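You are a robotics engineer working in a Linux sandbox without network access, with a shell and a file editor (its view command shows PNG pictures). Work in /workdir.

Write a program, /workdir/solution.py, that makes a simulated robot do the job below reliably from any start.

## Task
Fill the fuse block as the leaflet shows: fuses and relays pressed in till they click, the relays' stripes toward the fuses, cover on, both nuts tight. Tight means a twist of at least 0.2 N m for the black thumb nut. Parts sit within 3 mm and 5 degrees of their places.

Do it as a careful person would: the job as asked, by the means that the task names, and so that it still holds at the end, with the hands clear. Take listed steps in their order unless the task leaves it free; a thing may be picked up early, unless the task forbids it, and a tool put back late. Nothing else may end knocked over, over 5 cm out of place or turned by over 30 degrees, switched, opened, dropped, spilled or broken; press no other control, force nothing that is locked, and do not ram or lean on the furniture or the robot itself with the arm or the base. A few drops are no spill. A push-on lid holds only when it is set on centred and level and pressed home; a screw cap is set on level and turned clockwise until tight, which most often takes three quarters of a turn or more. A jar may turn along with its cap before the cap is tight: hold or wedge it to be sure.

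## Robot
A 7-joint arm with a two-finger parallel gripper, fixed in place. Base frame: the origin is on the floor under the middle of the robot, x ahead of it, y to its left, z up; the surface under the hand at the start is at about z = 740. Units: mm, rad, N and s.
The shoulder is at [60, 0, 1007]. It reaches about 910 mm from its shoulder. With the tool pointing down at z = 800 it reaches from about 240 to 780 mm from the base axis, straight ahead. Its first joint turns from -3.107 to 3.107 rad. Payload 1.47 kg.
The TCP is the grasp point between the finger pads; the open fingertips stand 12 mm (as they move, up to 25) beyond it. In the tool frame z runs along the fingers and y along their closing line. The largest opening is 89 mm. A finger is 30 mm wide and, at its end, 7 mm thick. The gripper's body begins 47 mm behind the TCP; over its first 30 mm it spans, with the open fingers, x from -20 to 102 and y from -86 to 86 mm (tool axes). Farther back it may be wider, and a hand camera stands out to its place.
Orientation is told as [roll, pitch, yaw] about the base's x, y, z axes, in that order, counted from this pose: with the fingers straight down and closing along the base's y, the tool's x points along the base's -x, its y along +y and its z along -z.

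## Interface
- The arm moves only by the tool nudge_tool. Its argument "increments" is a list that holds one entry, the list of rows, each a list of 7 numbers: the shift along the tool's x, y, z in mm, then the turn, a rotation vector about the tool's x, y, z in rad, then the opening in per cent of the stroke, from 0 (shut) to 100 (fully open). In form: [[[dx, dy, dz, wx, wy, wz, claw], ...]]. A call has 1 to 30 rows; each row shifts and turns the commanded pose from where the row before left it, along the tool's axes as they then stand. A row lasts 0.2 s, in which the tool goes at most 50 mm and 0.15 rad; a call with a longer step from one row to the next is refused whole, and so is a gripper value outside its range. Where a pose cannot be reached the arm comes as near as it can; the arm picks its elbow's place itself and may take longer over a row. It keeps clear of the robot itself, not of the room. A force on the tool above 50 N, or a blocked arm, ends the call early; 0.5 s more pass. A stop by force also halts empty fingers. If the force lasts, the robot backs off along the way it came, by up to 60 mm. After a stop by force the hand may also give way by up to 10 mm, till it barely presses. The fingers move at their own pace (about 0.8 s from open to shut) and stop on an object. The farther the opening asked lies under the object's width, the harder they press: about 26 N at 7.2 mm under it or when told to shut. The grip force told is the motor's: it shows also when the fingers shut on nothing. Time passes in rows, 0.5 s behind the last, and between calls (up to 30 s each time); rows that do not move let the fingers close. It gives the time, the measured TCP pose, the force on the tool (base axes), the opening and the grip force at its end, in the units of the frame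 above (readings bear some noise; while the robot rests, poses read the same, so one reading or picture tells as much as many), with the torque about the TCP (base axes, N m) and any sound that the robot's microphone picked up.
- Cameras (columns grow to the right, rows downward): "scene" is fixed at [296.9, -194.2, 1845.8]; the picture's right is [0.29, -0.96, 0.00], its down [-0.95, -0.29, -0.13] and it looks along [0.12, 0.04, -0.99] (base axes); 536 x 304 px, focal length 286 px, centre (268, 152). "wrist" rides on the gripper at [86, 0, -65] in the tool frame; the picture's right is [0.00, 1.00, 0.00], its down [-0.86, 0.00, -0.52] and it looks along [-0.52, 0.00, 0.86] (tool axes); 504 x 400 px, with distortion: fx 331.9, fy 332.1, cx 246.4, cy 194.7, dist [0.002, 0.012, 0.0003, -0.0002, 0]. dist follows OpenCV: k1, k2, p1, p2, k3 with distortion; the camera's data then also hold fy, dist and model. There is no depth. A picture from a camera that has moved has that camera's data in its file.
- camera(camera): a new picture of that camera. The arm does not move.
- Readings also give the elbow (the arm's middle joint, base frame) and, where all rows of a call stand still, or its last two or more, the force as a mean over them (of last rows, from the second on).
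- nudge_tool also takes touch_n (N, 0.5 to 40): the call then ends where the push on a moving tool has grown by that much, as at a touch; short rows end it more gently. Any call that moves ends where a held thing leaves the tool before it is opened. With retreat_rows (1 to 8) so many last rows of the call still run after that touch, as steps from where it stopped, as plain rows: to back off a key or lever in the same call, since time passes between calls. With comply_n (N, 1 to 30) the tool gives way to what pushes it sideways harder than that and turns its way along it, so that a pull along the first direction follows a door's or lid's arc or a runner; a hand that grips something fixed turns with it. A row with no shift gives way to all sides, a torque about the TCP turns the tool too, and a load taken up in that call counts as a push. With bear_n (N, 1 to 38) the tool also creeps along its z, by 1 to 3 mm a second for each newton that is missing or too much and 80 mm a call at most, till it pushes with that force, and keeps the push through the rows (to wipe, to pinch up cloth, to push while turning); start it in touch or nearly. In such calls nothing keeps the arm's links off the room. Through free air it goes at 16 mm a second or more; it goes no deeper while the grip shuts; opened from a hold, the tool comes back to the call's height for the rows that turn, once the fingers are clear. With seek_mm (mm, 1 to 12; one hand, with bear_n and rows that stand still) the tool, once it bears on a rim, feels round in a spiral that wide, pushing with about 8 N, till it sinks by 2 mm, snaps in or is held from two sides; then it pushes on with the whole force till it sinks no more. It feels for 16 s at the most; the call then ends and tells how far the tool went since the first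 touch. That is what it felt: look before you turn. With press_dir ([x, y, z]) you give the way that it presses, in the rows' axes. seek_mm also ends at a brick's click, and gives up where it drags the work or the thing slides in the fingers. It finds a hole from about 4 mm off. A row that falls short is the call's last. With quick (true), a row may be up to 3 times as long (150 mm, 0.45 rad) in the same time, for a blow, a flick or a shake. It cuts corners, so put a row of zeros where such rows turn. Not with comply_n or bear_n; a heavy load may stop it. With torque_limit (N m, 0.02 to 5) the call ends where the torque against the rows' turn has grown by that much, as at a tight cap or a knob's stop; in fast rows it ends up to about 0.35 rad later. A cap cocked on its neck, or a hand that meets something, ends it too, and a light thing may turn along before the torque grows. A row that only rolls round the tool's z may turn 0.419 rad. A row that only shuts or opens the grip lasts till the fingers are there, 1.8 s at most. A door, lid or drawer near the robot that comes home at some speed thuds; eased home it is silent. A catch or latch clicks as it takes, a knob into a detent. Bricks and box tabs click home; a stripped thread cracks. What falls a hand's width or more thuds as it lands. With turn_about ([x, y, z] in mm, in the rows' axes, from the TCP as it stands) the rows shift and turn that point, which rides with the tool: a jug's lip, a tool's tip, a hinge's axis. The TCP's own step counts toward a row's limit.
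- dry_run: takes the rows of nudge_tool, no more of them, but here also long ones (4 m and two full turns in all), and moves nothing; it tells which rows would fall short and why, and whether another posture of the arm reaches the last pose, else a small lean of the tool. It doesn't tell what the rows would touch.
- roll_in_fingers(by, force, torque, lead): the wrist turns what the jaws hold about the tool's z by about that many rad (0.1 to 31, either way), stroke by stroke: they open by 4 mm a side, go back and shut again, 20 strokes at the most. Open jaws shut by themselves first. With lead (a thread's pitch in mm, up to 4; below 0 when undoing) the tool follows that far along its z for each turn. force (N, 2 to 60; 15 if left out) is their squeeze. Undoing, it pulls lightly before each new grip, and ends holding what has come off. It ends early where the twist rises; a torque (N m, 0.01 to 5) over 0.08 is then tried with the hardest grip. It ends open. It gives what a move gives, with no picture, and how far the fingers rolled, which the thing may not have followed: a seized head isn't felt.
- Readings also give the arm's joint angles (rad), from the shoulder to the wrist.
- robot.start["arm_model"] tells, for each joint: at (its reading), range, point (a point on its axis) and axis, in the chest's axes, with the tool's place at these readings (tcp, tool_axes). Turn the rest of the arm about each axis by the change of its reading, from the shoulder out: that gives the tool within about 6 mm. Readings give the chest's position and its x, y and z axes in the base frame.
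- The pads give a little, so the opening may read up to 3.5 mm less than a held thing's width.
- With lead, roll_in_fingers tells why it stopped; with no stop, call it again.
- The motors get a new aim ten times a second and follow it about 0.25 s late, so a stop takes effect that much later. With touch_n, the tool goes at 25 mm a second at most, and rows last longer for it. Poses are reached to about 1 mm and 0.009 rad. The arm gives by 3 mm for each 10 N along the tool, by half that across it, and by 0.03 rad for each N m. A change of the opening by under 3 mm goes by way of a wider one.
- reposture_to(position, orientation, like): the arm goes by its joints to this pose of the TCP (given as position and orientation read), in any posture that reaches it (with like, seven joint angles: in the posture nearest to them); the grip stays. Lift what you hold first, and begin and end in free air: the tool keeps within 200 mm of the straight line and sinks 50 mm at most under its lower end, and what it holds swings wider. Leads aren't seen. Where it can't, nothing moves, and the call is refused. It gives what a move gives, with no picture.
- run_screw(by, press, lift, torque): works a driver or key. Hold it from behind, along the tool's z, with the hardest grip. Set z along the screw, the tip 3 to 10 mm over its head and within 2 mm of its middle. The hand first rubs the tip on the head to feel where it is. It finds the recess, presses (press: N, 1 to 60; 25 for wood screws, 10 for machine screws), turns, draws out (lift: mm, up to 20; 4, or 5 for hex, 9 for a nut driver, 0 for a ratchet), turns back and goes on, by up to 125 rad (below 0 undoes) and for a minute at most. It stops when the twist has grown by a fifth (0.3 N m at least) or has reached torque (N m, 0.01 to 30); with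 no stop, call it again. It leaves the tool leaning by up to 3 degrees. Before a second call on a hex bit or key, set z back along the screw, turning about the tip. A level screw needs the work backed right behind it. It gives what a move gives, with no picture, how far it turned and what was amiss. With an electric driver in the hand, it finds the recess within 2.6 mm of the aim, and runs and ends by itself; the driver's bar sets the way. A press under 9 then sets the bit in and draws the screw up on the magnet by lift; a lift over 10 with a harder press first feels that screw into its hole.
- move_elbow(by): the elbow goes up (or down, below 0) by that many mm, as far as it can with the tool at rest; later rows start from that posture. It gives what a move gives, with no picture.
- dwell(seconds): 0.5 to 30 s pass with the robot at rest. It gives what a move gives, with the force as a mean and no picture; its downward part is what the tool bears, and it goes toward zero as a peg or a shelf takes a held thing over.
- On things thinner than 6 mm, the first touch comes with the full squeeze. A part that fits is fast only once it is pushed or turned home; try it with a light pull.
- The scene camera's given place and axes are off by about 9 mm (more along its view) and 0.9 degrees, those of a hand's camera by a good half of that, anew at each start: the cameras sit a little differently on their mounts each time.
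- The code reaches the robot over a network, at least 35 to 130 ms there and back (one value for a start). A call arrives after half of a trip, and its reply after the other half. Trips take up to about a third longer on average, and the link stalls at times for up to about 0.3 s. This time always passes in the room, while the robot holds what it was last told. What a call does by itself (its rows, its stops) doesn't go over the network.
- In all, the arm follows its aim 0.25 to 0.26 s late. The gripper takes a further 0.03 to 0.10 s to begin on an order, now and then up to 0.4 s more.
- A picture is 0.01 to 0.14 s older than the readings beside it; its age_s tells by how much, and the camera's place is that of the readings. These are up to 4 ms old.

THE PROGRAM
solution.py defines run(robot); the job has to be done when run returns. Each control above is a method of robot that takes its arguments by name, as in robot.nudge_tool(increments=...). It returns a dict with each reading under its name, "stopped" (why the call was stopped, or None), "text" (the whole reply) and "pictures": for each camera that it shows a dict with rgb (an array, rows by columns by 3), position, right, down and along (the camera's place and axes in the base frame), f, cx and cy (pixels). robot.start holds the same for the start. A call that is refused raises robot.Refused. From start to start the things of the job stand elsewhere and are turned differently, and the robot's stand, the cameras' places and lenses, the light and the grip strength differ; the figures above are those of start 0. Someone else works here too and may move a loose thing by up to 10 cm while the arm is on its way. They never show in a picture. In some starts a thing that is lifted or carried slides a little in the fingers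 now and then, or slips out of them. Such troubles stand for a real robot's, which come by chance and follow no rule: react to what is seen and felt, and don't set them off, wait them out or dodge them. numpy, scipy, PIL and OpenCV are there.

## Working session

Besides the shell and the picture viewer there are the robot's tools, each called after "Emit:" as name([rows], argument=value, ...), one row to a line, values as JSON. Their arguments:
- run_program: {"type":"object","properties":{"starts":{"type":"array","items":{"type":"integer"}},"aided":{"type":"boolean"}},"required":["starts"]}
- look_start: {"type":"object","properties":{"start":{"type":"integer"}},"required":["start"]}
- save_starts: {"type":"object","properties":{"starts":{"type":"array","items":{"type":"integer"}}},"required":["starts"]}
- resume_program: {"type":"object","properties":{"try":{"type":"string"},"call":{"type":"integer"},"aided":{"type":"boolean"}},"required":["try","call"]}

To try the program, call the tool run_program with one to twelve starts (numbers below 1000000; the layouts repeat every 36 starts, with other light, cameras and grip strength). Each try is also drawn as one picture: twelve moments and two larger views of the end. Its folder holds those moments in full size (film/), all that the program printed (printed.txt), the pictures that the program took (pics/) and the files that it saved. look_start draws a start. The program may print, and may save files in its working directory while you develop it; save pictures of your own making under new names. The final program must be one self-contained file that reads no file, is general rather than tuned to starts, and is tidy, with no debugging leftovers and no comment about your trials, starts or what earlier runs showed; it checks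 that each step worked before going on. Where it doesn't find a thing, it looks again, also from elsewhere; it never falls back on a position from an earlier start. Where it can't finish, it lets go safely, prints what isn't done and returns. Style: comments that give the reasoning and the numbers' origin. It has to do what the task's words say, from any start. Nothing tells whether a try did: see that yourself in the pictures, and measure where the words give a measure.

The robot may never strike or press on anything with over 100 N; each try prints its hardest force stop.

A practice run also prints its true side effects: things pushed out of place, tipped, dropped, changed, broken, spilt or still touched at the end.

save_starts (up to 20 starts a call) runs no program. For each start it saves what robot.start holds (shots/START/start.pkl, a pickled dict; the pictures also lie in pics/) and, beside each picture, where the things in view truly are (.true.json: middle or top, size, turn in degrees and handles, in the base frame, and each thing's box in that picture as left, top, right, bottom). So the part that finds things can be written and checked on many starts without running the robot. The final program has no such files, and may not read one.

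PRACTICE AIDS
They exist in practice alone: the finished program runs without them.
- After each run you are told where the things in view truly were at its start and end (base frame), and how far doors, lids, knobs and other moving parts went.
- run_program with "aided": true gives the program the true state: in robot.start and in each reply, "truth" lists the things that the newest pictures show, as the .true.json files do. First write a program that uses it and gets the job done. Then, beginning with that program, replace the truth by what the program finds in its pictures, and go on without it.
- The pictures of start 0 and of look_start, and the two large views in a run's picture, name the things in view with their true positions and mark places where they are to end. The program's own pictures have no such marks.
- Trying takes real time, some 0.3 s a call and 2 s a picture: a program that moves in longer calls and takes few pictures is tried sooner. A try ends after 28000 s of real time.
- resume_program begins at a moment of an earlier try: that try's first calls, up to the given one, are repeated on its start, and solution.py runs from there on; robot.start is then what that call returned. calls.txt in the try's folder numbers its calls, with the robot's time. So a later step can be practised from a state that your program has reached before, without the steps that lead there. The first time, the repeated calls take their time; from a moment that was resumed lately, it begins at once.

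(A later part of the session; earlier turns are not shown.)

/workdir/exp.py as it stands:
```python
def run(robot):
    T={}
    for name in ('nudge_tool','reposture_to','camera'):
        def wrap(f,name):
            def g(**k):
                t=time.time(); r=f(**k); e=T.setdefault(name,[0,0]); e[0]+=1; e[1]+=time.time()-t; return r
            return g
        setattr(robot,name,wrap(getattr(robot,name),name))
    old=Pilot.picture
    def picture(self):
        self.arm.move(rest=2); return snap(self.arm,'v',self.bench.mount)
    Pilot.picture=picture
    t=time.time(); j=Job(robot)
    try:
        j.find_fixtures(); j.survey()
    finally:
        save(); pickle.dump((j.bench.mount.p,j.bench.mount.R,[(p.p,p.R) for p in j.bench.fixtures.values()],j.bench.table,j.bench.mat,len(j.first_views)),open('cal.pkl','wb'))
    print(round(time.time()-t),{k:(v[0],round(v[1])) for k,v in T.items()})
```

Emit:
run_program(starts=[0,4,7,14,15,16,26,30,34,35], aided=true)

```text
start 0: the program ran to its end; ended at 91 s after 79 calls; force stops 0; side effects: none; picture: runs/018_start0/film.png
truly, at the start (base frame, mm): clear cover middle [622.0, 191.0, 763.0], turned -58.0 degrees; black relay middle [367.0, -161.0, 760.0], turned -112.0 degrees; blue relay middle [440.0, -515.0, 754.0], turned -49.0 degrees; black relay middle [421.0, -327.0, 754.0], turned -92.0 degrees; white relay middle [374.0, -296.0, 760.0], turned 109.0 degrees; green blade fuse middle [673.0, -154.0, 744.0], turned 65.0 degrees; yellow blade fuse middle [350.0, -357.0, 744.0], turned 171.0 degrees; red blade fuse middle [717.0, -352.0, 744.0], turned -82.0 degrees; orange blade fuse middle [735.0, -297.0, 744.0], turned 24.0 degrees; blue blade fuse middle [471.0, -268.0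, 744.0], turned 32.0 degrees; yellow blade fuse middle [673.0, -454.0, 744.0], turned 86.0 degrees; orange blade fuse middle [496.0, -172.0, 749.0], turned 0.0 degrees; green blade fuse middle [661.0, -228.0, 744.0], turned 147.0 degrees; black thumb nut middle [402.0, -81.0, 747.0], turned -126.0 degrees; black thumb nut middle [397.0, 77.0, 747.0], turned -104.0 degrees; leaflet middle [851.0, -21.0, 873.0], turned -87.0 degrees
truly, at the end (base frame, mm): clear cover middle [622.0, 191.0, 763.0], turned -58.0 degrees; black relay middle [367.0, -161.0, 760.0], turned -112.0 degrees; blue relay middle [440.0, -515.0, 754.0], turned -49.0 degrees; green blade fuse middle [673.0, -154.0, 744.0], turned 65.0 degrees; red blade fuse middle [717.0, -352.0, 744.0], turned -82.0 degrees; orange blade fuse middle [735.0, -297.0, 744.0], turned 24.0 degrees; blue blade fuse middle [471.0, -268.0, 744.0], turned 32.0 degrees; yellow blade fuse middle [673.0, -454.0, 744.0], turned 86.0 degrees; orange blade fuse middle [496.0, -172.0, 749.0], turned 0.0 degrees; green blade fuse middle [661.0, -228.0, 744.0], turned 147.0 degrees; black thumb nut middle [402.0, -81.0, 747.0], turned -126.0 degrees; black thumb nut middle [397.0, 77.0, 747.0], turned -104.0 degrees; magnifying glass middle [900.0, -540.0, 749.0], turned -78.0 degrees
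calibrated 0.9620117 [ 0.59 -3.07  1.77] [-6.21 -3.64  0.97] 740.5779757292108 0.1515096344083961
57 {'nudge_tool': (26, 9), 'reposture_to': (30, 21), 'camera': (23, 15)}

start 4: the program ran to its end; ended at 91 s after 78 calls; force stops 0; side effects: none; picture: runs/018_start4/film.png
truly, at the start (base frame, mm): clear cover middle [644.0, 351.0, 763.0], turned 167.0 degrees; black relay middle [468.0, -396.0, 760.0], turned 38.0 degrees; blue relay middle [602.0, -496.0, 760.0], turned -86.0 degrees; black relay middle [496.0, -95.0, 760.0], turned -19.0 degrees; white relay middle [417.0, -101.0, 760.0], turned 107.0 degrees; green blade fuse middle [711.0, -347.0, 744.0], turned -10.0 degrees; yellow blade fuse middle [740.0, -82.0, 744.0], turned -62.0 degrees; red blade fuse middle [500.0, -446.0, 744.0], turned 0.0 degrees; orange blade fuse middle [595.0, -445.0, 744.0], turned 1.0 degrees; blue blade fuse middle [384.0, -160.0, 744.0], turned -15.0 degrees; yellow blade fuse middle [738.0, -282.0, 744.0], turned -15.0 degrees; orange blade fuse middle [813.0, -410.0, 744.0], turned -25.0 degrees; green blade fuse middle [478.0, 15.0, 744.0], turned 116.0 degrees; black thumb nut middle [522.0, 111.0, 747.0], turned -91.0 degrees; black thumb nut middle [715.0, 123.0, 747.0], turned 76.0 degrees
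truly, at the end (base frame, mm): clear cover middle [644.0, 351.0, 763.0], turned 167.0 degrees; blue relay middle [602.0, -496.0, 760.0], turned -86.0 degrees; black relay middle [496.0, -95.0, 760.0], turned -19.0 degrees; white relay middle [417.0, -101.0, 760.0], turned 107.0 degrees; green blade fuse middle [711.0, -347.0, 744.0], turned -10.0 degrees; yellow blade fuse middle [740.0, -82.0, 744.0], turned -62.0 degrees; red blade fuse middle [500.0, -446.0, 744.0], turned 0.0 degrees; orange blade fuse middle [595.0, -445.0, 744.0], turned 1.0 degrees; blue blade fuse middle [384.0, -160.0, 744.0], turned -15.0 degrees; yellow blade fuse middle [738.0, -282.0, 744.0], turned -15.0 degrees; orange blade fuse middle [813.0, -410.0, 744.0], turned -25.0 degrees; green blade fuse middle [478.0, 15.0, 744.0], turned 116.0 degrees; black thumb nut middle [522.0, 111.0, 747.0], turned -91.0 degrees; black thumb nut middle [715.0, 123.0, 747.0], turned 76.0 degrees; magnifying glass middle [950.0, -440.0, 749.0], turned -78.0 degrees
calibrated 0.9460263 [ 2.96  7.07 -4.1 ] [-0.08  6.06 -5.36] 740.4129816246865 0.18725705960644698
57 {'reposture_to': (30, 19), 'nudge_tool': (25, 9), 'camera': (23, 18)}

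start 7: the program ran to its end; ended at 119 s after 95 calls; force stops 0; side effects: none; picture: runs/018_start7/film.png
truly, at the start (base frame, mm): clear cover middle [676.0, -251.0, 763.0], turned 45.0 degrees; black relay middle [167.0, -602.0, 760.0], turned -48.0 degrees; blue relay middle [510.0, -601.0, 760.0], turned 2.0 degrees; black relay middle [403.0, -305.0, 760.0], turned 27.0 degrees; white relay middle [589.0, -546.0, 760.0], turned 68.0 degrees; green blade fuse middle [420.0, -664.0, 744.0], turned -44.0 degrees; yellow blade fuse middle [213.0, -456.0, 744.0], turned -147.0 degrees; red blade fuse middle [382.0, -710.0, 744.0], turned -71.0 degrees; blue blade fuse middle [415.0, -580.0, 748.0], turned 45.0 degrees; yellow blade fuse middle [470.0, -636.0, 744.0], turned 47.0 degrees; orange blade fuse middle [243.0, -558.0, 744.0], turned 108.0 degrees; green blade fuse middle [123.0, -655.0, 744.0], turned 121.0 degrees; black thumb nut middle [399.0, -187.0, 747.0], turned 108.0 degrees; black thumb nut middle [504.0, -262.0, 747.0], turned -50.0 degrees
truly, at the end (base frame, mm): clear cover middle [676.0, -251.0, 763.0], turned 45.0 degrees; black relay middle [167.0, -602.0, 760.0], turned -48.0 degrees; blue relay middle [510.0, -601.0, 760.0], turned 2.0 degrees; black relay middle [403.0, -305.0, 760.0], turned 27.0 degrees; white relay middle [589.0, -546.0, 760.0], turned 68.0 degrees; green blade fuse middle [420.0, -664.0, 744.0], turned -44.0 degrees; red blade fuse middle [382.0, -710.0, 744.0], turned -71.0 degrees; blue blade fuse middle [415.0, -580.0, 748.0], turned 45.0 degrees; yellow blade fuse middle [470.0, -636.0, 744.0], turned 47.0 degrees; orange blade fuse middle [243.0, -558.0, 744.0], turned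 108.0 degrees; green blade fuse middle [123.0, -655.0, 744.0], turned 121.0 degrees; black thumb nut middle [399.0, -187.0, 747.0], turned 108.0 degrees; black thumb nut middle [504.0, -262.0, 747.0], turned -50.0 degrees; magnifying glass middle [432.0, -983.0, 749.0], turned -123.0 degrees
calibrated 0.93393433 [ 0.92 -4.22  4.58] [-6.16  3.27  2.3 ] 740.3500184225234 0.28336725055064416
68 {'reposture_to': (38, 23), 'nudge_tool': (31, 14), 'camera': (25, 16)}

start 14: the program ran to its end; ended at 99 s after 81 calls; force stops 0; side effects: none; picture: runs/018_start14/film.png
truly, at the start (base frame, mm): clear cover middle [535.0, 55.0, 763.0], turned 125.0 degrees; black relay middle [450.0, -440.0, 760.0], turned 15.0 degrees; blue relay middle [371.0, -276.0, 760.0], turned 143.0 degrees; black relay middle [337.0, -486.0, 760.0], turned -86.0 degrees; white relay middle [689.0, -183.0, 754.0], turned 167.0 degrees; green blade fuse middle [409.0, -570.0, 744.0], turned -104.0 degrees; yellow blade fuse middle [441.0, -351.0, 744.0], turned -23.0 degrees; red blade fuse middle [506.0, -415.0, 749.0], turned 80.0 degrees; orange blade fuse middle [605.0, -670.0, 744.0], turned 173.0 degrees; blue blade fuse middle [693.0, -476.0, 744.0], turned -95.0 degrees; yellow blade fuse middle [670.0, -320.0, 744.0], turned -65.0 degrees; orange blade fuse middle [491.0, -271.0, 747.0], turned 25.0 degrees; green blade fuse middle [349.0, -413.0, 744.0], turned 157.0 degrees; black thumb nut middle [335.0, -185.0, 747.0], turned 6.0 degrees; black thumb nut middle [380.0, -187.0, 747.0], turned -88.0 degrees
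truly, at the end (base frame, mm): clear cover middle [535.0, 55.0, 763.0], turned 125.0 degrees; black relay middle [337.0, -486.0, 760.0], turned -86.0 degrees; white relay middle [689.0, -183.0, 754.0], turned 167.0 degrees; green blade fuse middle [409.0, -570.0, 744.0], turned -104.0 degrees; orange blade fuse middle [605.0, -670.0, 744.0], turned 173.0 degrees; blue blade fuse middle [693.0, -476.0, 744.0], turned -95.0 degrees; yellow blade fuse middle [670.0, -320.0, 744.0], turned -65.0 degrees; orange blade fuse middle [491.0, -271.0, 747.0], turned 25.0 degrees; green blade fuse middle [349.0, -413.0, 744.0], turned 157.0 degrees; black thumb nut middle [335.0, -185.0, 747.0], turned 6.0 degrees; black thumb nut middle [380.0, -187.0, 747.0], turned -88.0 degrees; magnifying glass middle [900.0, -690.0, 749.0], turned -78.0 degrees; leaflet middle [851.0, -259.0, 873.0], turned -96.0 degrees
calibrated 0.9560359 [ 2.37 -5.62  5.98] [-0.6   0.14 -1.03] 740.0774682278774 0.24978087415654404
60 {'reposture_to': (33, 23), 'nudge_tool': (25, 12), 'camera': (23, 15)}

start 15: the program ran to its end; ended at 94 s after 79 calls; force stops 0; side effects: none; picture: runs/018_start15/film.png
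truly, at the start (base frame, mm): clear cover middle [596.0, 513.0, 763.0], turned 72.0 degrees; black relay middle [627.0, -21.0, 758.0], turned -36.0 degrees; blue relay middle [569.0, -288.0, 760.0], turned -64.0 degrees; black relay middle [369.0, -176.0, 760.0], turned 33.0 degrees; white relay middle [443.0, 62.0, 760.0], turned 9.0 degrees; green blade fuse middle [434.0, -15.0, 744.0], turned -14.0 degrees; yellow blade fuse middle [380.0, 146.0, 744.0], turned 177.0 degrees; red blade fuse middle [413.0, -326.0, 744.0], turned -10.0 degrees; orange blade fuse middle [691.0, -20.0, 744.0], turned -78.0 degrees; blue blade fuse middle [752.0, -86.0, 744.0], turned 78.0 degrees; yellow blade fuse middle [437.0, -205.0, 744.0], turned 65.0 degrees; orange blade fuse middle [468.0, -64.0, 744.0], turned -34.0 degrees; green blade fuse middle [497.0, 91.0, 750.0], turned 0.0 degrees; black thumb nut middle [490.0, 351.0, 747.0], turned -67.0 degrees; black thumb nut middle [670.0, 78.0, 747.0], turned 128.0 degrees
truly, at the end (base frame, mm): clear cover middle [596.0, 513.0, 763.0], turned 72.0 degrees; black relay middle [627.0, -21.0, 758.0], turned -36.0 degrees; blue relay middle [569.0, -288.0, 760.0], turned -64.0 degrees; black relay middle [369.0, -176.0, 760.0], turned 33.0 degrees; white relay middle [443.0, 62.0, 760.0], turned 9.0 degrees; green blade fuse middle [434.0, -15.0, 744.0], turned -14.0 degrees; yellow blade fuse middle [380.0, 146.0, 744.0], turned 177.0 degrees; red blade fuse middle [413.0, -326.0, 744.0], turned -10.0 degrees; orange blade fuse middle [691.0, -20.0, 744.0], turned -78.0 degrees; blue blade fuse middle [752.0, -86.0, 744.0], turned 78.0 degrees; yellow blade fuse middle [437.0, -205.0, 744.0], turned 65.0 degrees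; orange blade fuse middle [468.0, -64.0, 744.0], turned -34.0 degrees; green blade fuse middle [497.0, 91.0, 750.0], turned 0.0 degrees; black thumb nut middle [490.0, 351.0, 747.0], turned -67.0 degrees; black thumb nut middle [670.0, 78.0, 747.0], turned 128.0 degrees; magnifying glass middle [900.0, -290.0, 749.0], turned -78.0 degrees
calibrated 0.9655253 [-0.52  0.98  4.7 ] [ 0.13  8.57 -0.99] 740.3605770939644 0.1759397949460978
57 {'nudge_tool': (27, 10), 'reposture_to': (29, 21), 'camera': (23, 15)}

start 16: the program ran to its end; ended at 90 s after 78 calls; force stops 0; side effects: none; picture: runs/018_start16/film.png
truly, at the start (base frame, mm): clear cover middle [469.0, 224.0, 763.0], turned 54.0 degrees; black relay middle [638.0, -266.0, 760.0], turned -29.0 degrees; blue relay middle [763.0, -464.0, 760.0], turned -46.0 degrees; black relay middle [668.0, -128.0, 760.0], turned 166.0 degrees; white relay middle [456.0, -64.0, 760.0], turned 172.0 degrees; green blade fuse middle [418.0, 22.0, 744.0], turned -3.0 degrees; yellow blade fuse middle [618.0, 53.0, 744.0], turned 68.0 degrees; red blade fuse middle [465.0, -177.0, 744.0], turned -66.0 degrees; orange blade fuse middle [406.0, -290.0, 744.0], turned 22.0 degrees; blue blade fuse middle [532.0, -260.0, 751.0], turned 90.0 degrees; yellow blade fuse middle [675.0, -331.0, 744.0], turned 1.0 degrees; orange blade fuse middle [683.0, -395.0, 744.0], turned 171.0 degrees; green blade fuse middle [418.0, -497.0, 744.0], turned 83.0 degrees; black thumb nut middle [645.0, 82.0, 747.0], turned 138.0 degrees; black thumb nut middle [688.0, 18.0, 747.0], turned -75.0 degrees
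truly, at the end (base frame, mm): clear cover middle [469.0, 224.0, 763.0], turned 54.0 degrees; black relay middle [638.0, -266.0, 760.0], turned -29.0 degrees; blue relay middle [763.0, -464.0, 760.0], turned -46.0 degrees; black relay middle [668.0, -128.0, 760.0], turned 166.0 degrees; white relay middle [456.0, -64.0, 760.0], turned 172.0 degrees; green blade fuse middle [418.0, 22.0, 744.0], turned -3.0 degrees; yellow blade fuse middle [618.0, 53.0, 744.0], turned 68.0 degrees; red blade fuse middle [465.0, -177.0, 744.0], turned -66.0 degrees; orange blade fuse middle [406.0, -290.0, 744.0], turned 22.0 degrees; blue blade fuse middle [532.0, -260.0, 751.0], turned 90.0 degrees; yellow blade fuse middle [675.0, -331.0, 744.0], turned 1.0 degrees; orange blade fuse middle [683.0, -395.0, 744.0], turned 171.0 degrees; green blade fuse middle [418.0, -497.0, 744.0], turned 83.0 degrees; black thumb nut middle [645.0, 82.0, 747.0], turned 138.0 degrees; black thumb nut middle [688.0, 18.0, 747.0], turned -75.0 degrees; magnifying glass middle [900.0, -540.0, 749.0], turned -78.0 degrees
calibrated 0.9548603 [ 0.78 -1.11  6.29] [-7.87  8.01  4.24] 740.4789387536359 0.17624820982571177
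55 {'reposture_to': (30, 21), 'nudge_tool': (25, 9), 'camera': (23, 15)}

start 26: the program ran to its end; ended at 96 s after 82 calls; force stops 0; side effects: none; picture: runs/018_start26/film.png
truly, at the start (base frame, mm): clear cover middle [716.0, 264.0, 763.0], turned -126.0 degrees; black relay middle [771.0, -84.0, 760.0], turned 66.0 degrees; blue relay middle [680.0, -579.0, 760.0], turned 173.0 degrees; black relay middle [505.0, -362.0, 760.0], turned 82.0 degrees; white relay middle [786.0, -142.0, 760.0], turned -34.0 degrees; green blade fuse middle [529.0, -445.0, 744.0], turned -174.0 degrees; yellow blade fuse middle [436.0, -136.0, 744.0], turned -130.0 degrees; red blade fuse middle [527.0, -188.0, 744.0], turned -82.0 degrees; orange blade fuse middle [789.0, -231.0, 744.0], turned 53.0 degrees; blue blade fuse middle [573.0, -123.0, 744.0], turned -66.0 degrees; yellow blade fuse middle [615.0, -250.0, 752.0], turned 119.0 degrees; orange blade fuse middle [560.0, -456.0, 747.0], turned -65.0 degrees; green blade fuse middle [493.0, -255.0, 744.0], turned -168.0 degrees; black thumb nut middle [566.0, 30.0, 747.0], turned 45.0 degrees; black thumb nut middle [509.0, -124.0, 747.0], turned -46.0 degrees
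truly, at the end (base frame, mm): clear cover middle [716.0, 264.0, 763.0], turned -126.0 degrees; black relay middle [771.0, -84.0, 760.0], turned 66.0 degrees; blue relay middle [680.0, -579.0, 760.0], turned 173.0 degrees; white relay middle [786.0, -142.0, 760.0], turned -34.0 degrees; green blade fuse middle [529.0, -445.0, 744.0], turned -174.0 degrees; yellow blade fuse middle [436.0, -136.0, 744.0], turned -130.0 degrees; red blade fuse middle [527.0, -188.0, 744.0], turned -82.0 degrees; orange blade fuse middle [789.0, -231.0, 744.0], turned 53.0 degrees; blue blade fuse middle [573.0, -123.0, 744.0], turned -66.0 degrees; yellow blade fuse middle [615.0, -250.0, 752.0], turned 119.0 degrees; green blade fuse middle [493.0, -255.0, 744.0], turned -168.0 degrees; black thumb nut middle [566.0, 30.0, 747.0], turned 45.0 degrees; black thumb nut middle [509.0, -124.0, 747.0], turned -46.0 degrees; magnifying glass middle [1000.0, -540.0, 749.0], turned -78.0 degrees
calibrated 0.97032815 [-1.61  0.36 -7.21] [ 5.07 -5.58 -3.37] 740.613216955673 0.18051441767359303
61 {'reposture_to': (34, 24), 'nudge_tool': (25, 10), 'camera': (23, 15)}

start 30: the program ran to its end; ended at 96 s after 79 calls; force stops 0; side effects: none; picture: runs/018_start30/film.png
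truly, at the start (base frame, mm): clear cover middle [574.0, 97.0, 763.0], turned 164.0 degrees; black relay middle [728.0, -525.0, 760.0], turned 124.0 degrees; blue relay middle [586.0, -367.0, 762.0], turned 90.0 degrees; black relay middle [687.0, -459.0, 760.0], turned -151.0 degrees; white relay middle [701.0, -307.0, 760.0], turned 2.0 degrees; green blade fuse middle [426.0, -269.0, 744.0], turned 177.0 degrees; yellow blade fuse middle [541.0, -650.0, 744.0], turned -111.0 degrees; red blade fuse middle [338.0, -473.0, 744.0], turned 130.0 degrees; orange blade fuse middle [411.0, -413.0, 744.0], turned 15.0 degrees; blue blade fuse middle [318.0, -430.0, 744.0], turned -145.0 degrees; yellow blade fuse middle [687.0, -254.0, 744.0], turned 37.0 degrees; orange blade fuse middle [447.0, -593.0, 744.0], turned 168.0 degrees; green blade fuse middle [460.0, -354.0, 744.0], turned -176.0 degrees; black thumb nut middle [483.0, -28.0, 747.0], turned 82.0 degrees; black thumb nut middle [363.0, 91.0, 747.0], turned 51.0 degrees
truly, at the end (base frame, mm): clear cover middle [574.0, 97.0, 763.0], turned 164.0 degrees; black relay middle [728.0, -525.0, 760.0], turned 124.0 degrees; white relay middle [701.0, -307.0, 760.0], turned 2.0 degrees; yellow blade fuse middle [541.0, -650.0, 744.0], turned -111.0 degrees; red blade fuse middle [338.0, -473.0, 744.0], turned 130.0 degrees; blue blade fuse middle [318.0, -430.0, 744.0], turned -145.0 degrees; yellow blade fuse middle [687.0, -254.0, 744.0], turned 37.0 degrees; orange blade fuse middle [447.0, -593.0, 744.0], turned 168.0 degrees; black thumb nut middle [483.0, -28.0, 747.0], turned 82.0 degrees; black thumb nut middle [363.0, 91.0, 747.0], turned 51.0 degrees; magnifying glass middle [900.0, -640.0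, 749.0], turned -78.0 degrees
calibrated 0.9144307 [2.42 5.59 6.5 ] [ 5.86 -8.34 -0.69] 740.4722925472255 0.13537792849498542
57 {'nudge_tool': (26, 10), 'reposture_to': (30, 22), 'camera': (23, 14)}

start 34: the program ran to its end; ended at 89 s after 79 calls; force stops 0; side effects: none; picture: runs/018_start34/film.png
truly, at the start (base frame, mm): clear cover middle [584.0, 463.0, 763.0], turned -140.0 degrees; black relay middle [436.0, 80.0, 760.0], turned 126.0 degrees; blue relay middle [725.0, 27.0, 760.0], turned 27.0 degrees; black relay middle [572.0, 52.0, 768.0], turned -178.0 degrees; white relay middle [743.0, 77.0, 760.0], turned -5.0 degrees; green blade fuse middle [481.0, 225.0, 744.0], turned -65.0 degrees; yellow blade fuse middle [365.0, -36.0, 744.0], turned 11.0 degrees; red blade fuse middle [549.0, -254.0, 744.0], turned -98.0 degrees; orange blade fuse middle [519.0, -15.0, 744.0], turned -39.0 degrees; blue blade fuse middle [656.0, -269.0, 744.0], turned -101.0 degrees; yellow blade fuse middle [638.0, -221.0, 744.0], turned -135.0 degrees; orange blade fuse middle [742.0, -102.0, 744.0], turned -144.0 degrees; green blade fuse middle [463.0, -4.0, 744.0], turned 122.0 degrees; black thumb nut middle [742.0, 170.0, 747.0], turned -160.0 degrees; black thumb nut middle [494.0, 137.0, 747.0], turned 17.0 degrees
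truly, at the end (base frame, mm): clear cover middle [584.0, 463.0, 763.0], turned -140.0 degrees; black relay middle [436.0, 80.0, 760.0], turned 126.0 degrees; blue relay middle [725.0, 27.0, 760.0], turned 27.0 degrees; black relay middle [572.0, 52.0, 768.0], turned -178.0 degrees; white relay middle [743.0, 77.0, 760.0], turned -5.0 degrees; green blade fuse middle [481.0, 225.0, 744.0], turned -65.0 degrees; yellow blade fuse middle [365.0, -36.0, 744.0], turned 11.0 degrees; red blade fuse middle [549.0, -254.0, 744.0], turned -98.0 degrees; orange blade fuse middle [519.0, -15.0, 744.0], turned -39.0 degrees; blue blade fuse middle [656.0, -269.0, 744.0], turned -101.0 degrees; yellow blade fuse middle [638.0, -221.0, 744.0], turned -135.0 degrees; orange blade fuse middle [742.0, -102.0, 744.0], turned -144.0 degrees; green blade fuse middle [463.0, -4.0, 744.0], turned 122.0 degrees; black thumb nut middle [742.0, 170.0, 747.0], turned -160.0 degrees; black thumb nut middle [494.0, 137.0, 747.0], turned 17.0 degrees; magnifying glass middle [950.0, -240.0, 749.0], turned -78.0 degrees
calibrated 0.93563515 [ 1.78 -0.87 -5.29] [-17.27  -0.9    4.8 ] 740.5900732399077 0.18927351292127348
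56 {'nudge_tool': (26, 10), 'reposture_to': (30, 20), 'camera': (23, 15)}

start 35: the program ran to its end; ended at 86 s after 78 calls; force stops 0; side effects: none; picture: runs/018_start35/film.png
truly, at the start (base frame, mm): clear cover middle [648.0, 174.0, 763.0], turned -95.0 degrees; black relay middle [684.0, -35.0, 760.0], turned -41.0 degrees; blue relay middle [710.0, -524.0, 760.0], turned 75.0 degrees; black relay middle [585.0, -548.0, 760.0], turned -104.0 degrees; white relay middle [656.0, -360.0, 754.0], turned -138.0 degrees; green blade fuse middle [697.0, -94.0, 744.0], turned -75.0 degrees; yellow blade fuse middle [453.0, -141.0, 744.0], turned -75.0 degrees; red blade fuse middle [665.0, -256.0, 744.0], turned -159.0 degrees; orange blade fuse middle [512.0, -242.0, 753.0], turned 1.0 degrees; blue blade fuse middle [696.0, -329.0, 744.0], turned 160.0 degrees; yellow blade fuse middle [788.0, -419.0, 744.0], turned -164.0 degrees; orange blade fuse middle [394.0, -316.0, 744.0], turned 15.0 degrees; green blade fuse middle [309.0, -352.0, 744.0], turned -70.0 degrees; black thumb nut middle [409.0, 254.0, 747.0], turned -95.0 degrees; black thumb nut middle [497.0, 111.0, 747.0], turned 39.0 degrees
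truly, at the end (base frame, mm): clear cover middle [648.0, 174.0, 763.0], turned -95.0 degrees; black relay middle [684.0, -35.0, 760.0], turned -41.0 degrees; blue relay middle [710.0, -524.0, 760.0], turned 75.0 degrees; black relay middle [585.0, -548.0, 760.0], turned -104.0 degrees; white relay middle [656.0, -360.0, 754.0], turned -138.0 degrees; green blade fuse middle [697.0, -94.0, 744.0], turned -75.0 degrees; yellow blade fuse middle [453.0, -141.0, 744.0], turned -75.0 degrees; red blade fuse middle [665.0, -256.0, 744.0], turned -159.0 degrees; orange blade fuse middle [512.0, -242.0, 753.0], turned 1.0 degrees; blue blade fuse middle [696.0, -329.0, 744.0], turned 160.0 degrees; yellow blade fuse middle [788.0, -419.0, 744.0], turned -164.0 degrees; orange blade fuse middle [394.0, -316.0, 744.0], turned 15.0 degrees; black thumb nut middle [409.0, 254.0, 747.0], turned -95.0 degrees; black thumb nut middle [497.0, 111.0, 747.0], turned 39.0 degrees; magnifying glass middle [900.0, -540.0, 749.0], turned -78.0 degrees
calibrated 0.9490031 [4.32 0.25 5.19] [3.3  2.53 1.61] 740.443045880896 0.14897566437967472
55 {'reposture_to': (30, 19), 'nudge_tool': (25, 8), 'camera': (23, 17)}
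```

```bash
cd /workdir && ls && wc -l src/* dev.py exp.py && cat build.sh
```

```text
ba0.py
build.sh
cdev.py
core.py
dev.py
exp.py
fake.py
fit0.py
fit1.py
lib0.py
mont.py
pics
runs
shots
solution.py
src
start0
tmp
truth.py
vis0.py
  171 src/10_base.py
  202 src/20_hand.py
   65 src/30_shapes.py
  156 src/40_see.py
   86 src/50_fix.py
  122 src/60_move.py
   68 src/80_job.py
   67 dev.py
   18 exp.py
  955 total
#!/bin/bash
# build.sh [extra files]: concatenates src into solution.py
cd /workdir; cat src/*.py > core.py; cat src/*.py "$@" > solution.py; cat src/*.py dev.py > cdev.py
```

```bash
cd /workdir && cat src/10_base.py src/20_hand.py
```

```text
import functools
import itertools

import cv2
import numpy as np
from scipy.optimize import least_squares
from scipy.spatial.transform import Rotation

# ---------------------------------------------------------------- geometry

EX, EY, EZ = np.eye(3)
TOOL_DOWN = np.diag([-1.0, 1.0, -1.0])  # the tool's axes at orientation [0, 0, 0]


def rot(vector):
    return Rotation.from_rotvec(np.asarray(vector, float)).as_matrix()


def rotvec(matrix):
    return Rotation.from_matrix(matrix).as_rotvec()


def unit(v):
    return v / np.maximum(np.linalg.norm(v, axis=-1, keepdims=True), 1e-9)


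def heading(angle):
    return np.array([np.cos(angle), np.sin(angle), 0.0])


def bearing(v):
    return np.arctan2(v[1], v[0])


class Pose:
    """A place p and axes R; `a @ b` chains poses, `a(points)` carries points."""

    def __init__(self, p=(0, 0, 0), R=None):
        self.p = np.array(p, float)
        self.R = np.eye(3) if R is None else np.array(R, float)

    def __call__(self, points):
        return np.asarray(points, float) @ self.R.T + self.p

    def __matmul__(self, other):
        return Pose(self(other.p), self.R @ other.R)

    def inv(self):
        return Pose(-self.p @ self.R, self.R.T)

    def shifted(self, by):
        return Pose(self.p + by, self.R)

    def nudged(self, step):
        """Shifted by step[:3] and turned about its own origin by step[3:] (outer axes)."""
        return Pose(self.p + step[:3], rot(step[3:]) @ self.R)

    def angle_to(self, other):
        return np.linalg.norm(rotvec(self.R.T @ other.R))


def flat(x, y, z, yaw):
    return Pose((x, y, z), rot(EZ * yaw))


class Boxes:
    """A set of boxes, each with its middle, half sizes and axes."""

    def __init__(self, middles=(), halves=(), axes=None):
        self.c = np.array(middles, float).reshape(-1, 3)
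        self.h = np.array(halves, float).reshape(-1, 3)
        self.R = np.tile(np.eye(3), (len(self.c), 1, 1)) if axes is None else axes

    @staticmethod
    def spanning(*spans):
        """Boxes from rows of (x0, x1, y0, y1, z0, z1)."""
        s = np.array(spans, float).reshape(-1, 3, 2)
        return Boxes(s.mean(2), np.abs(s[..., 1] - s[..., 0]) / 2)

    def __add__(self, other):
        return Boxes(np.r_[self.c, other.c], np.r_[self.h, other.h], np.r_[self.R, other.R])

    def __getitem__(self, which):
        return Boxes(self.c[which], self.h[which], self.R[which].reshape(-1, 3, 3))

    def __len__(self):
        return len(self.c)

    def at(self, pose):
        return Boxes(pose(self.c), self.h, pose.R @ self.R)

    def grown(self, by):
        return Boxes(self.c, np.maximum(self.h + by, 0.01), self.R)

    def near(self, point, reach):
        return self[self.distances(np.array([point]))[:, 0] < reach]

    def distances(self, points):
        """Signed distances, one row for each box."""
        d = np.abs((points[None] - self.c[:, None]) @ self.R) - self.h[:, None]
        return np.linalg.norm(np.maximum(d, 0), axis=2) + np.minimum(d.max(2), 0)

    def distance(self, points):
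        """Signed distance of each point to the nearest box."""
        flat_points = points.reshape(-1, 3)
        best = np.full(len(flat_points), 1e3)
        for k in range(len(self)):
            best = np.minimum(best, self[[k]].distances(flat_points)[0])
        return best.reshape(points.shape[:-1])

    def hide(self, points, eye):
        """Which points have a box between them and the eye."""
        hidden = np.zeros(points.shape[:-1], bool)
        for c, h, R in zip(self.c, self.h, self.R):
            origin = (eye - c) @ R
            ray = (points - eye) @ R + 1e-9
            a, b = (-h - origin) / ray, (h - origin) / ray
            enter, leave = np.minimum(a, b).max(-1), np.maximum(a, b).min(-1)
            hidden |= (enter < leave) & (enter < 1) & (leave > 0)
        return hidden

    def corners(self):
        signs = np.array(list(itertools.product((-1, 1), repeat=3)))
        return self.c[:, None] + (signs * self.h[:, None]) @ self.R.transpose(0, 2, 1)

    def skin(self, spacing):
        """Points all over the boxes' faces."""
        out = [np.zeros((0, 3))]
        for c, h, R in zip(self.c, self.h, self.R):
            ticks = [np.linspace(-1, 1, int(np.ceil(2 * s / spacing)) + 1) for s in h]
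            grid = np.stack(np.meshgrid(*ticks), -1).reshape(-1, 3)
            out.append(c + (grid[np.abs(grid).max(1) > 0.999] * h) @ R.T)
        return np.concatenate(out)


class Relief:
    """The height of the topmost box over each cell of a patch. What stays above
    it can also be lifted straight up, so one test covers a pose and the way to it."""

    def __init__(self, boxes, floor, middle, reach, cell):
        self.low, self.cell = np.array(middle[:2]) - reach, cell
        size = int(2 * reach / cell) + 1
        self.z = np.full((size, size), floor, np.float32)
        spans = (boxes.corners()[..., :2] - self.low) / cell
        for c, h, R, span in zip(boxes.c, boxes.h, boxes.R, spans):
            i0, j0 = np.clip(np.floor(span.min(0)), 0, size).astype(int)
            i1, j1 = np.clip(np.ceil(span.max(0)) + 1, 0, size).astype(int)
            x, y = np.ogrid[i0:i1, j0:j1]
            x, y = x * cell + self.low[0] - c[0], y * cell + self.low[1] - c[1]
            enter, leave = -np.inf, np.inf
            for k in range(3):  # where the plumb line through a cell enters and leaves each slab
                offset, rise = x * R[0, k] + y * R[1, k], R[2, k] + 1e-9
                enter = np.maximum(enter, -offset / rise - h[k] / abs(rise))
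                leave = np.minimum(leave, -offset / rise + h[k] / abs(rise))
            patch = self.z[i0:i1, j0:j1]
            patch[:] = np.maximum(patch, np.where(enter <= leave, leave + c[2], floor))

    def under(self, points):
        cells = np.clip(np.rint((points[..., :2] - self.low) / self.cell), 0, len(self.z) - 1).astype(int)
        return self.z[cells[..., 0], cells[..., 1]]

    def clears(self, points, p, R):
        """For each of many poses (p, R), whether all the points that it carries stay above."""
        carried = points @ R.transpose(0, 2, 1) + p[:, None]
        return (carried[..., 2] > self.under(carried)).all(1)


def stacked(poses):
    return np.array([a.p for a in poses]).reshape(-1, 3), np.array([a.R for a in poses]).reshape(-1, 3, 3)


# ---------------------------------------------------------------- the hand and the arm

STROKE = 89.0
CAMERA_ALONG = unit(np.array([-0.52, 0.0, 0.86]))
CAMERA = Pose((86, 0, -65), np.transpose([EY, np.cross(CAMERA_ALONG, EY), CAMERA_ALONG]))


def tip_length(gap):
    """How far the fingertips stand beyond the TCP: they swing on 55 mm links
    (the curve fits touches on the table at gaps of 0, 30, 50 and 89 mm)."""
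    return np.sqrt(55.0 ** 2 - (gap / 2 - 8.7) ** 2) - 30.55


def finger_boxes(gap):
    """Both fingers in the tool frame: blade, rib on its back, link."""
    g, t = gap / 2, tip_length(gap)
    spans = []
    for s in (1, -1):
        spans += [(-15, 15, s * g, s * (g + 7), t - 43, t),
                  (-9, 9, s * (g + 7), s * (g + 12), t - 43, t - 10),
                  (-17, 17, s * g, s * (g + 22), t - 60, t - 40)]
    return Boxes.spanning(*spans)


def body_boxes(gap):
    """The rest of the hand, as the scene camera shows it from the side and the front."""
    links = 62 + gap * 0.3
    body = Boxes.spanning((-16, 16, -links, links, -92, tip_length(gap) - 58),
                          (-27, 27, -55, 55, -80, -46),
                          (-39, 39, -53, 53, -160, -80),
                          (-61, -30, -18, 18, -124, -84),
                          (-46, 46, -56, 56, -200, -155))
    camera = Boxes([(97, 0, -86), (60, 0, -112)], [(15, 15, 14), (36, 7, 7)],
                   np.array([rot(EY * -0.545)] * 2))
    return body + camera


@functools.cache
def hand_points(gap, spacing):
    return (finger_boxes(gap) + body_boxes(gap)).skin(spacing)


class Kinematics:
    """The arm's chain from robot.start, for many postures at once."""

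    def __init__(self, start):
        model = start["arm_model"]
        chest = Pose(start["chest position"], np.transpose(start["chest axes"]))
        self.at = np.array(model["at"])
        self.low, self.high = np.transpose(model["range"])
        self.points = chest(model["point"])
        self.axes = unit(np.array(model["axis"]) @ chest.R.T)
        self.tool = chest @ Pose(model["tcp"], np.transpose(model["tool_axes"]))
        self.shoulder = self.points[0]

    def forward(self, q):
        """Tool places and axes, and the joints' places and axes."""
        R, t = np.tile(np.eye(3), (len(q), 1, 1)), np.zeros((len(q), 3))
        points, axes = [], []
        for j in range(7):
            points.append(R @ self.points[j] + t)
            axes.append(R @ self.axes[j])
            K = np.cross(np.eye(3), self.axes[j])
            a = (q[:, j] - self.at[j])[:, None, None]
            R = R @ (np.eye(3) + np.sin(a) * K + (1 - np.cos(a)) * (K @ K))
            t = points[-1] - R @ self.points[j]
        return R @ self.tool.p + t, R @ self.tool.R, np.stack(points, 1), np.stack(axes, 1)

    def refine(self, poses, q, rounds=12, righting=0):
        """Damped least squares from postures q; in the first rounds the spare freedom may right the elbow.
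        Returns the postures and what they miss by (mm, with 300 mm to the radian)."""
        p, R = stacked(poses)
        q = np.array(q, float)
        for k in range(rounds):
            tool_p, tool_R, points, axes = self.forward(q)
            miss = np.c_[(p - tool_p) / 300, rotvec(R @ tool_R.transpose(0, 2, 1))]
            Jt = np.concatenate([np.cross(axes, tool_p[:, None] - points) / 300, axes], 2)
            J = Jt.transpose(0, 2, 1)
            drift = np.zeros(q.shape + (1,))
            if k < righting:
                drift[:, 2, 0] = -0.3 * q[:, 2]
            step = drift + Jt @ np.linalg.solve(J @ Jt + 1e-3 * np.eye(6), miss[..., None] - J @ drift)
            step = step[..., 0] / np.maximum(1, np.abs(step).max(1) / 0.5)
            q = np.clip(q + step, self.low + 0.1, self.high - 0.1)
        return q, 300 * np.linalg.norm(miss, axis=1)

    def solve(self, poses):
        """For each pose a posture and its awkwardness (infinite if out of reach)."""
        seeds = []
        for pose in poses:
            swing = bearing(pose.p - 200 * pose.R[:, 2] - self.shoulder)
            roll = np.angle(np.exp(1j * (swing - bearing(pose.R[:, 0]))))
            seeds += [(swing, 0.3, 0, 1.6, 0, 1.2, np.clip(roll, -2.7, 2.7))]
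            side = np.sign(pose.R[:, 2] @ heading(swing + np.pi / 2))
            seeds += [(swing, 0.3, 0, 1.8, 1.2 * side, 0.9, np.clip(roll - side, -2.7, 2.7))]
        q, miss = self.refine([pose for pose in poses for _ in range(2)], seeds, 30, 22)
        cost = np.where(miss < 0.7, self.awkwardness(q), np.inf).reshape(-1, 2)
        best = cost.argmin(1)
        rows = np.arange(len(poses))
        return q.reshape(-1, 2, 7)[rows, best], cost[rows, best]

    def pose(self, q):
        p, R, _, _ = self.forward(q[None])
        return Pose(p[0], R[0])

    @staticmethod
    def awkwardness(q):
        """Grows near a joint's end, a stretched elbow (joint 4 at 0) or a straight
        wrist (joint 6 at 0): there the arm swings its elbow or falls short."""
        a = np.abs(q)
        return (0.1 * a[:, 6] + 0.1 * a[:, 4] + 0.5 * a[:, 2] + 3 * np.maximum(a[:, 6] - 2.5, 0)
                + 2 * np.maximum(a[:, 4] - 2.0, 0) + 2 * np.maximum(0.5 - q[:, 3], 0)
                + 2 * np.maximum(q[:, 3] - 2.7, 0) + 3 * np.maximum(0.45 - a[:, 5], 0) + 0.3 * (q[:, 5] < 0))

    def link_clearance(self, q, obstacles):
        """Room round the wrist, the forearm and the elbow, taken as balls."""
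        tool_p, tool_R, joints, _ = self.forward(q)
        elbow, wrist, back = joints[:, 3], joints[:, 5], -tool_R[:, :, 2]
        balls = [(tool_p + 225 * back, 52), (wrist, 72), (elbow, 75)]
        balls += [(wrist + f * (elbow - wrist), 62) for f in (0.25, 0.5, 0.75)]
        return np.min([obstacles.distance(c) - r for c, r in balls], 0)


class Trouble(Exception):
    """A step did not go as planned; the caller looks again and retries."""


class Arm:
    """Moves the tool by absolute poses and keeps the latest readings."""

    def __init__(self, robot):
        self.robot = robot
        self.kin = Kinematics(robot.start)
        self.opening = STROKE
        self.sounds = ""
        self.note(robot.start)
        self.aim = self.pose

    def note(self, reply):
        self.reply = reply
        self.pose = Pose(reply["position"],
                         Rotation.from_euler("xyz", reply["orientation"]).as_matrix() @ TOOL_DOWN)
        self.q = np.array(reply["joint angles"])
        self.gap = reply["finger_gap"]
        self.force = np.array(reply.get("mean force", reply["wrist_force"]))
        self.sounds += str(reply.get("heard") or "")
        self.cut_short = bool(reply["stopped"]) or "out of reach" in reply["text"]

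    def move(self, *poses, pace=40.0, rest=1, **options):
        """Straight lines through the poses at `pace` mm a row, then `rest` still rows.
        Tells whether the tool got there."""
        claw = float(np.clip(100 * self.opening / STROKE, 0, 100))
        rows = []
        for pose in poses:
            shift, turn = pose.p - self.aim.p, rotvec(self.aim.R.T @ pose.R)
            n = int(max(1, np.ceil(np.linalg.norm(shift) / pace), np.ceil(np.linalg.norm(turn) / 0.12)))
            rows += [[*(shift @ self.aim.R @ rot(turn * k / n) / n).tolist(), *(turn / n).tolist(), claw]
                     for k in range(n)]
            self.aim = pose
        rows += [[0.0] * 6 + [claw]] * rest
        for k in range(0, len(rows), 30):
            self.note(self.robot.nudge_tool(increments=[rows[k:k + 30]], **options))
            if self.cut_short:
                break
        if self.cut_short or "bear_n" in options:
            self.aim = self.pose
        return not self.cut_short

    def settle(self, pose, within=0.4, tries=6):
        """Goes to a pose in free air and works off the miss: the joints move in
        steps of about 1 mm at the tool, so each small correction lands anew."""
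        arrived = self.move(pose, pace=20)
        for _ in range(tries):
            miss = self.pose.p - pose.p
            if not arrived or np.linalg.norm(miss * (1, 1, 0.5)) < within:
                break
            turn = rotvec(self.pose.R @ pose.R.T)
            self.aim = pose.nudged(0.7 * np.r_[miss, turn * (np.linalg.norm(turn) > 0.006)])
            arrived = self.move(pose)
        return arrived

    def touch(self, direction, distance, force=3.0, pace=2.0):
        """Creeps along a direction till something pushes back; tells whether it did."""
        return not self.move(self.aim.shifted(distance * direction), pace=pace, rest=0, touch_n=force)

    def fingers(self, opening):
        self.opening = opening
        self.move(rest=2)

    def swing(self, q):
        """Goes to a posture by the joints."""
        pose = self.kin.pose(q)
        angles = Rotation.from_matrix(pose.R @ TOOL_DOWN).as_euler("xyz")
        try:
            self.note(self.robot.reposture_to(position=pose.p.tolist(), orientation=angles.tolist(), like=q.tolist()))
            self.aim = self.pose if self.cut_short else pose
        except self.robot.Refused:
            self.move(pose)
        if self.cut_short:
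            raise Trouble("the arm was held up on its way")
```

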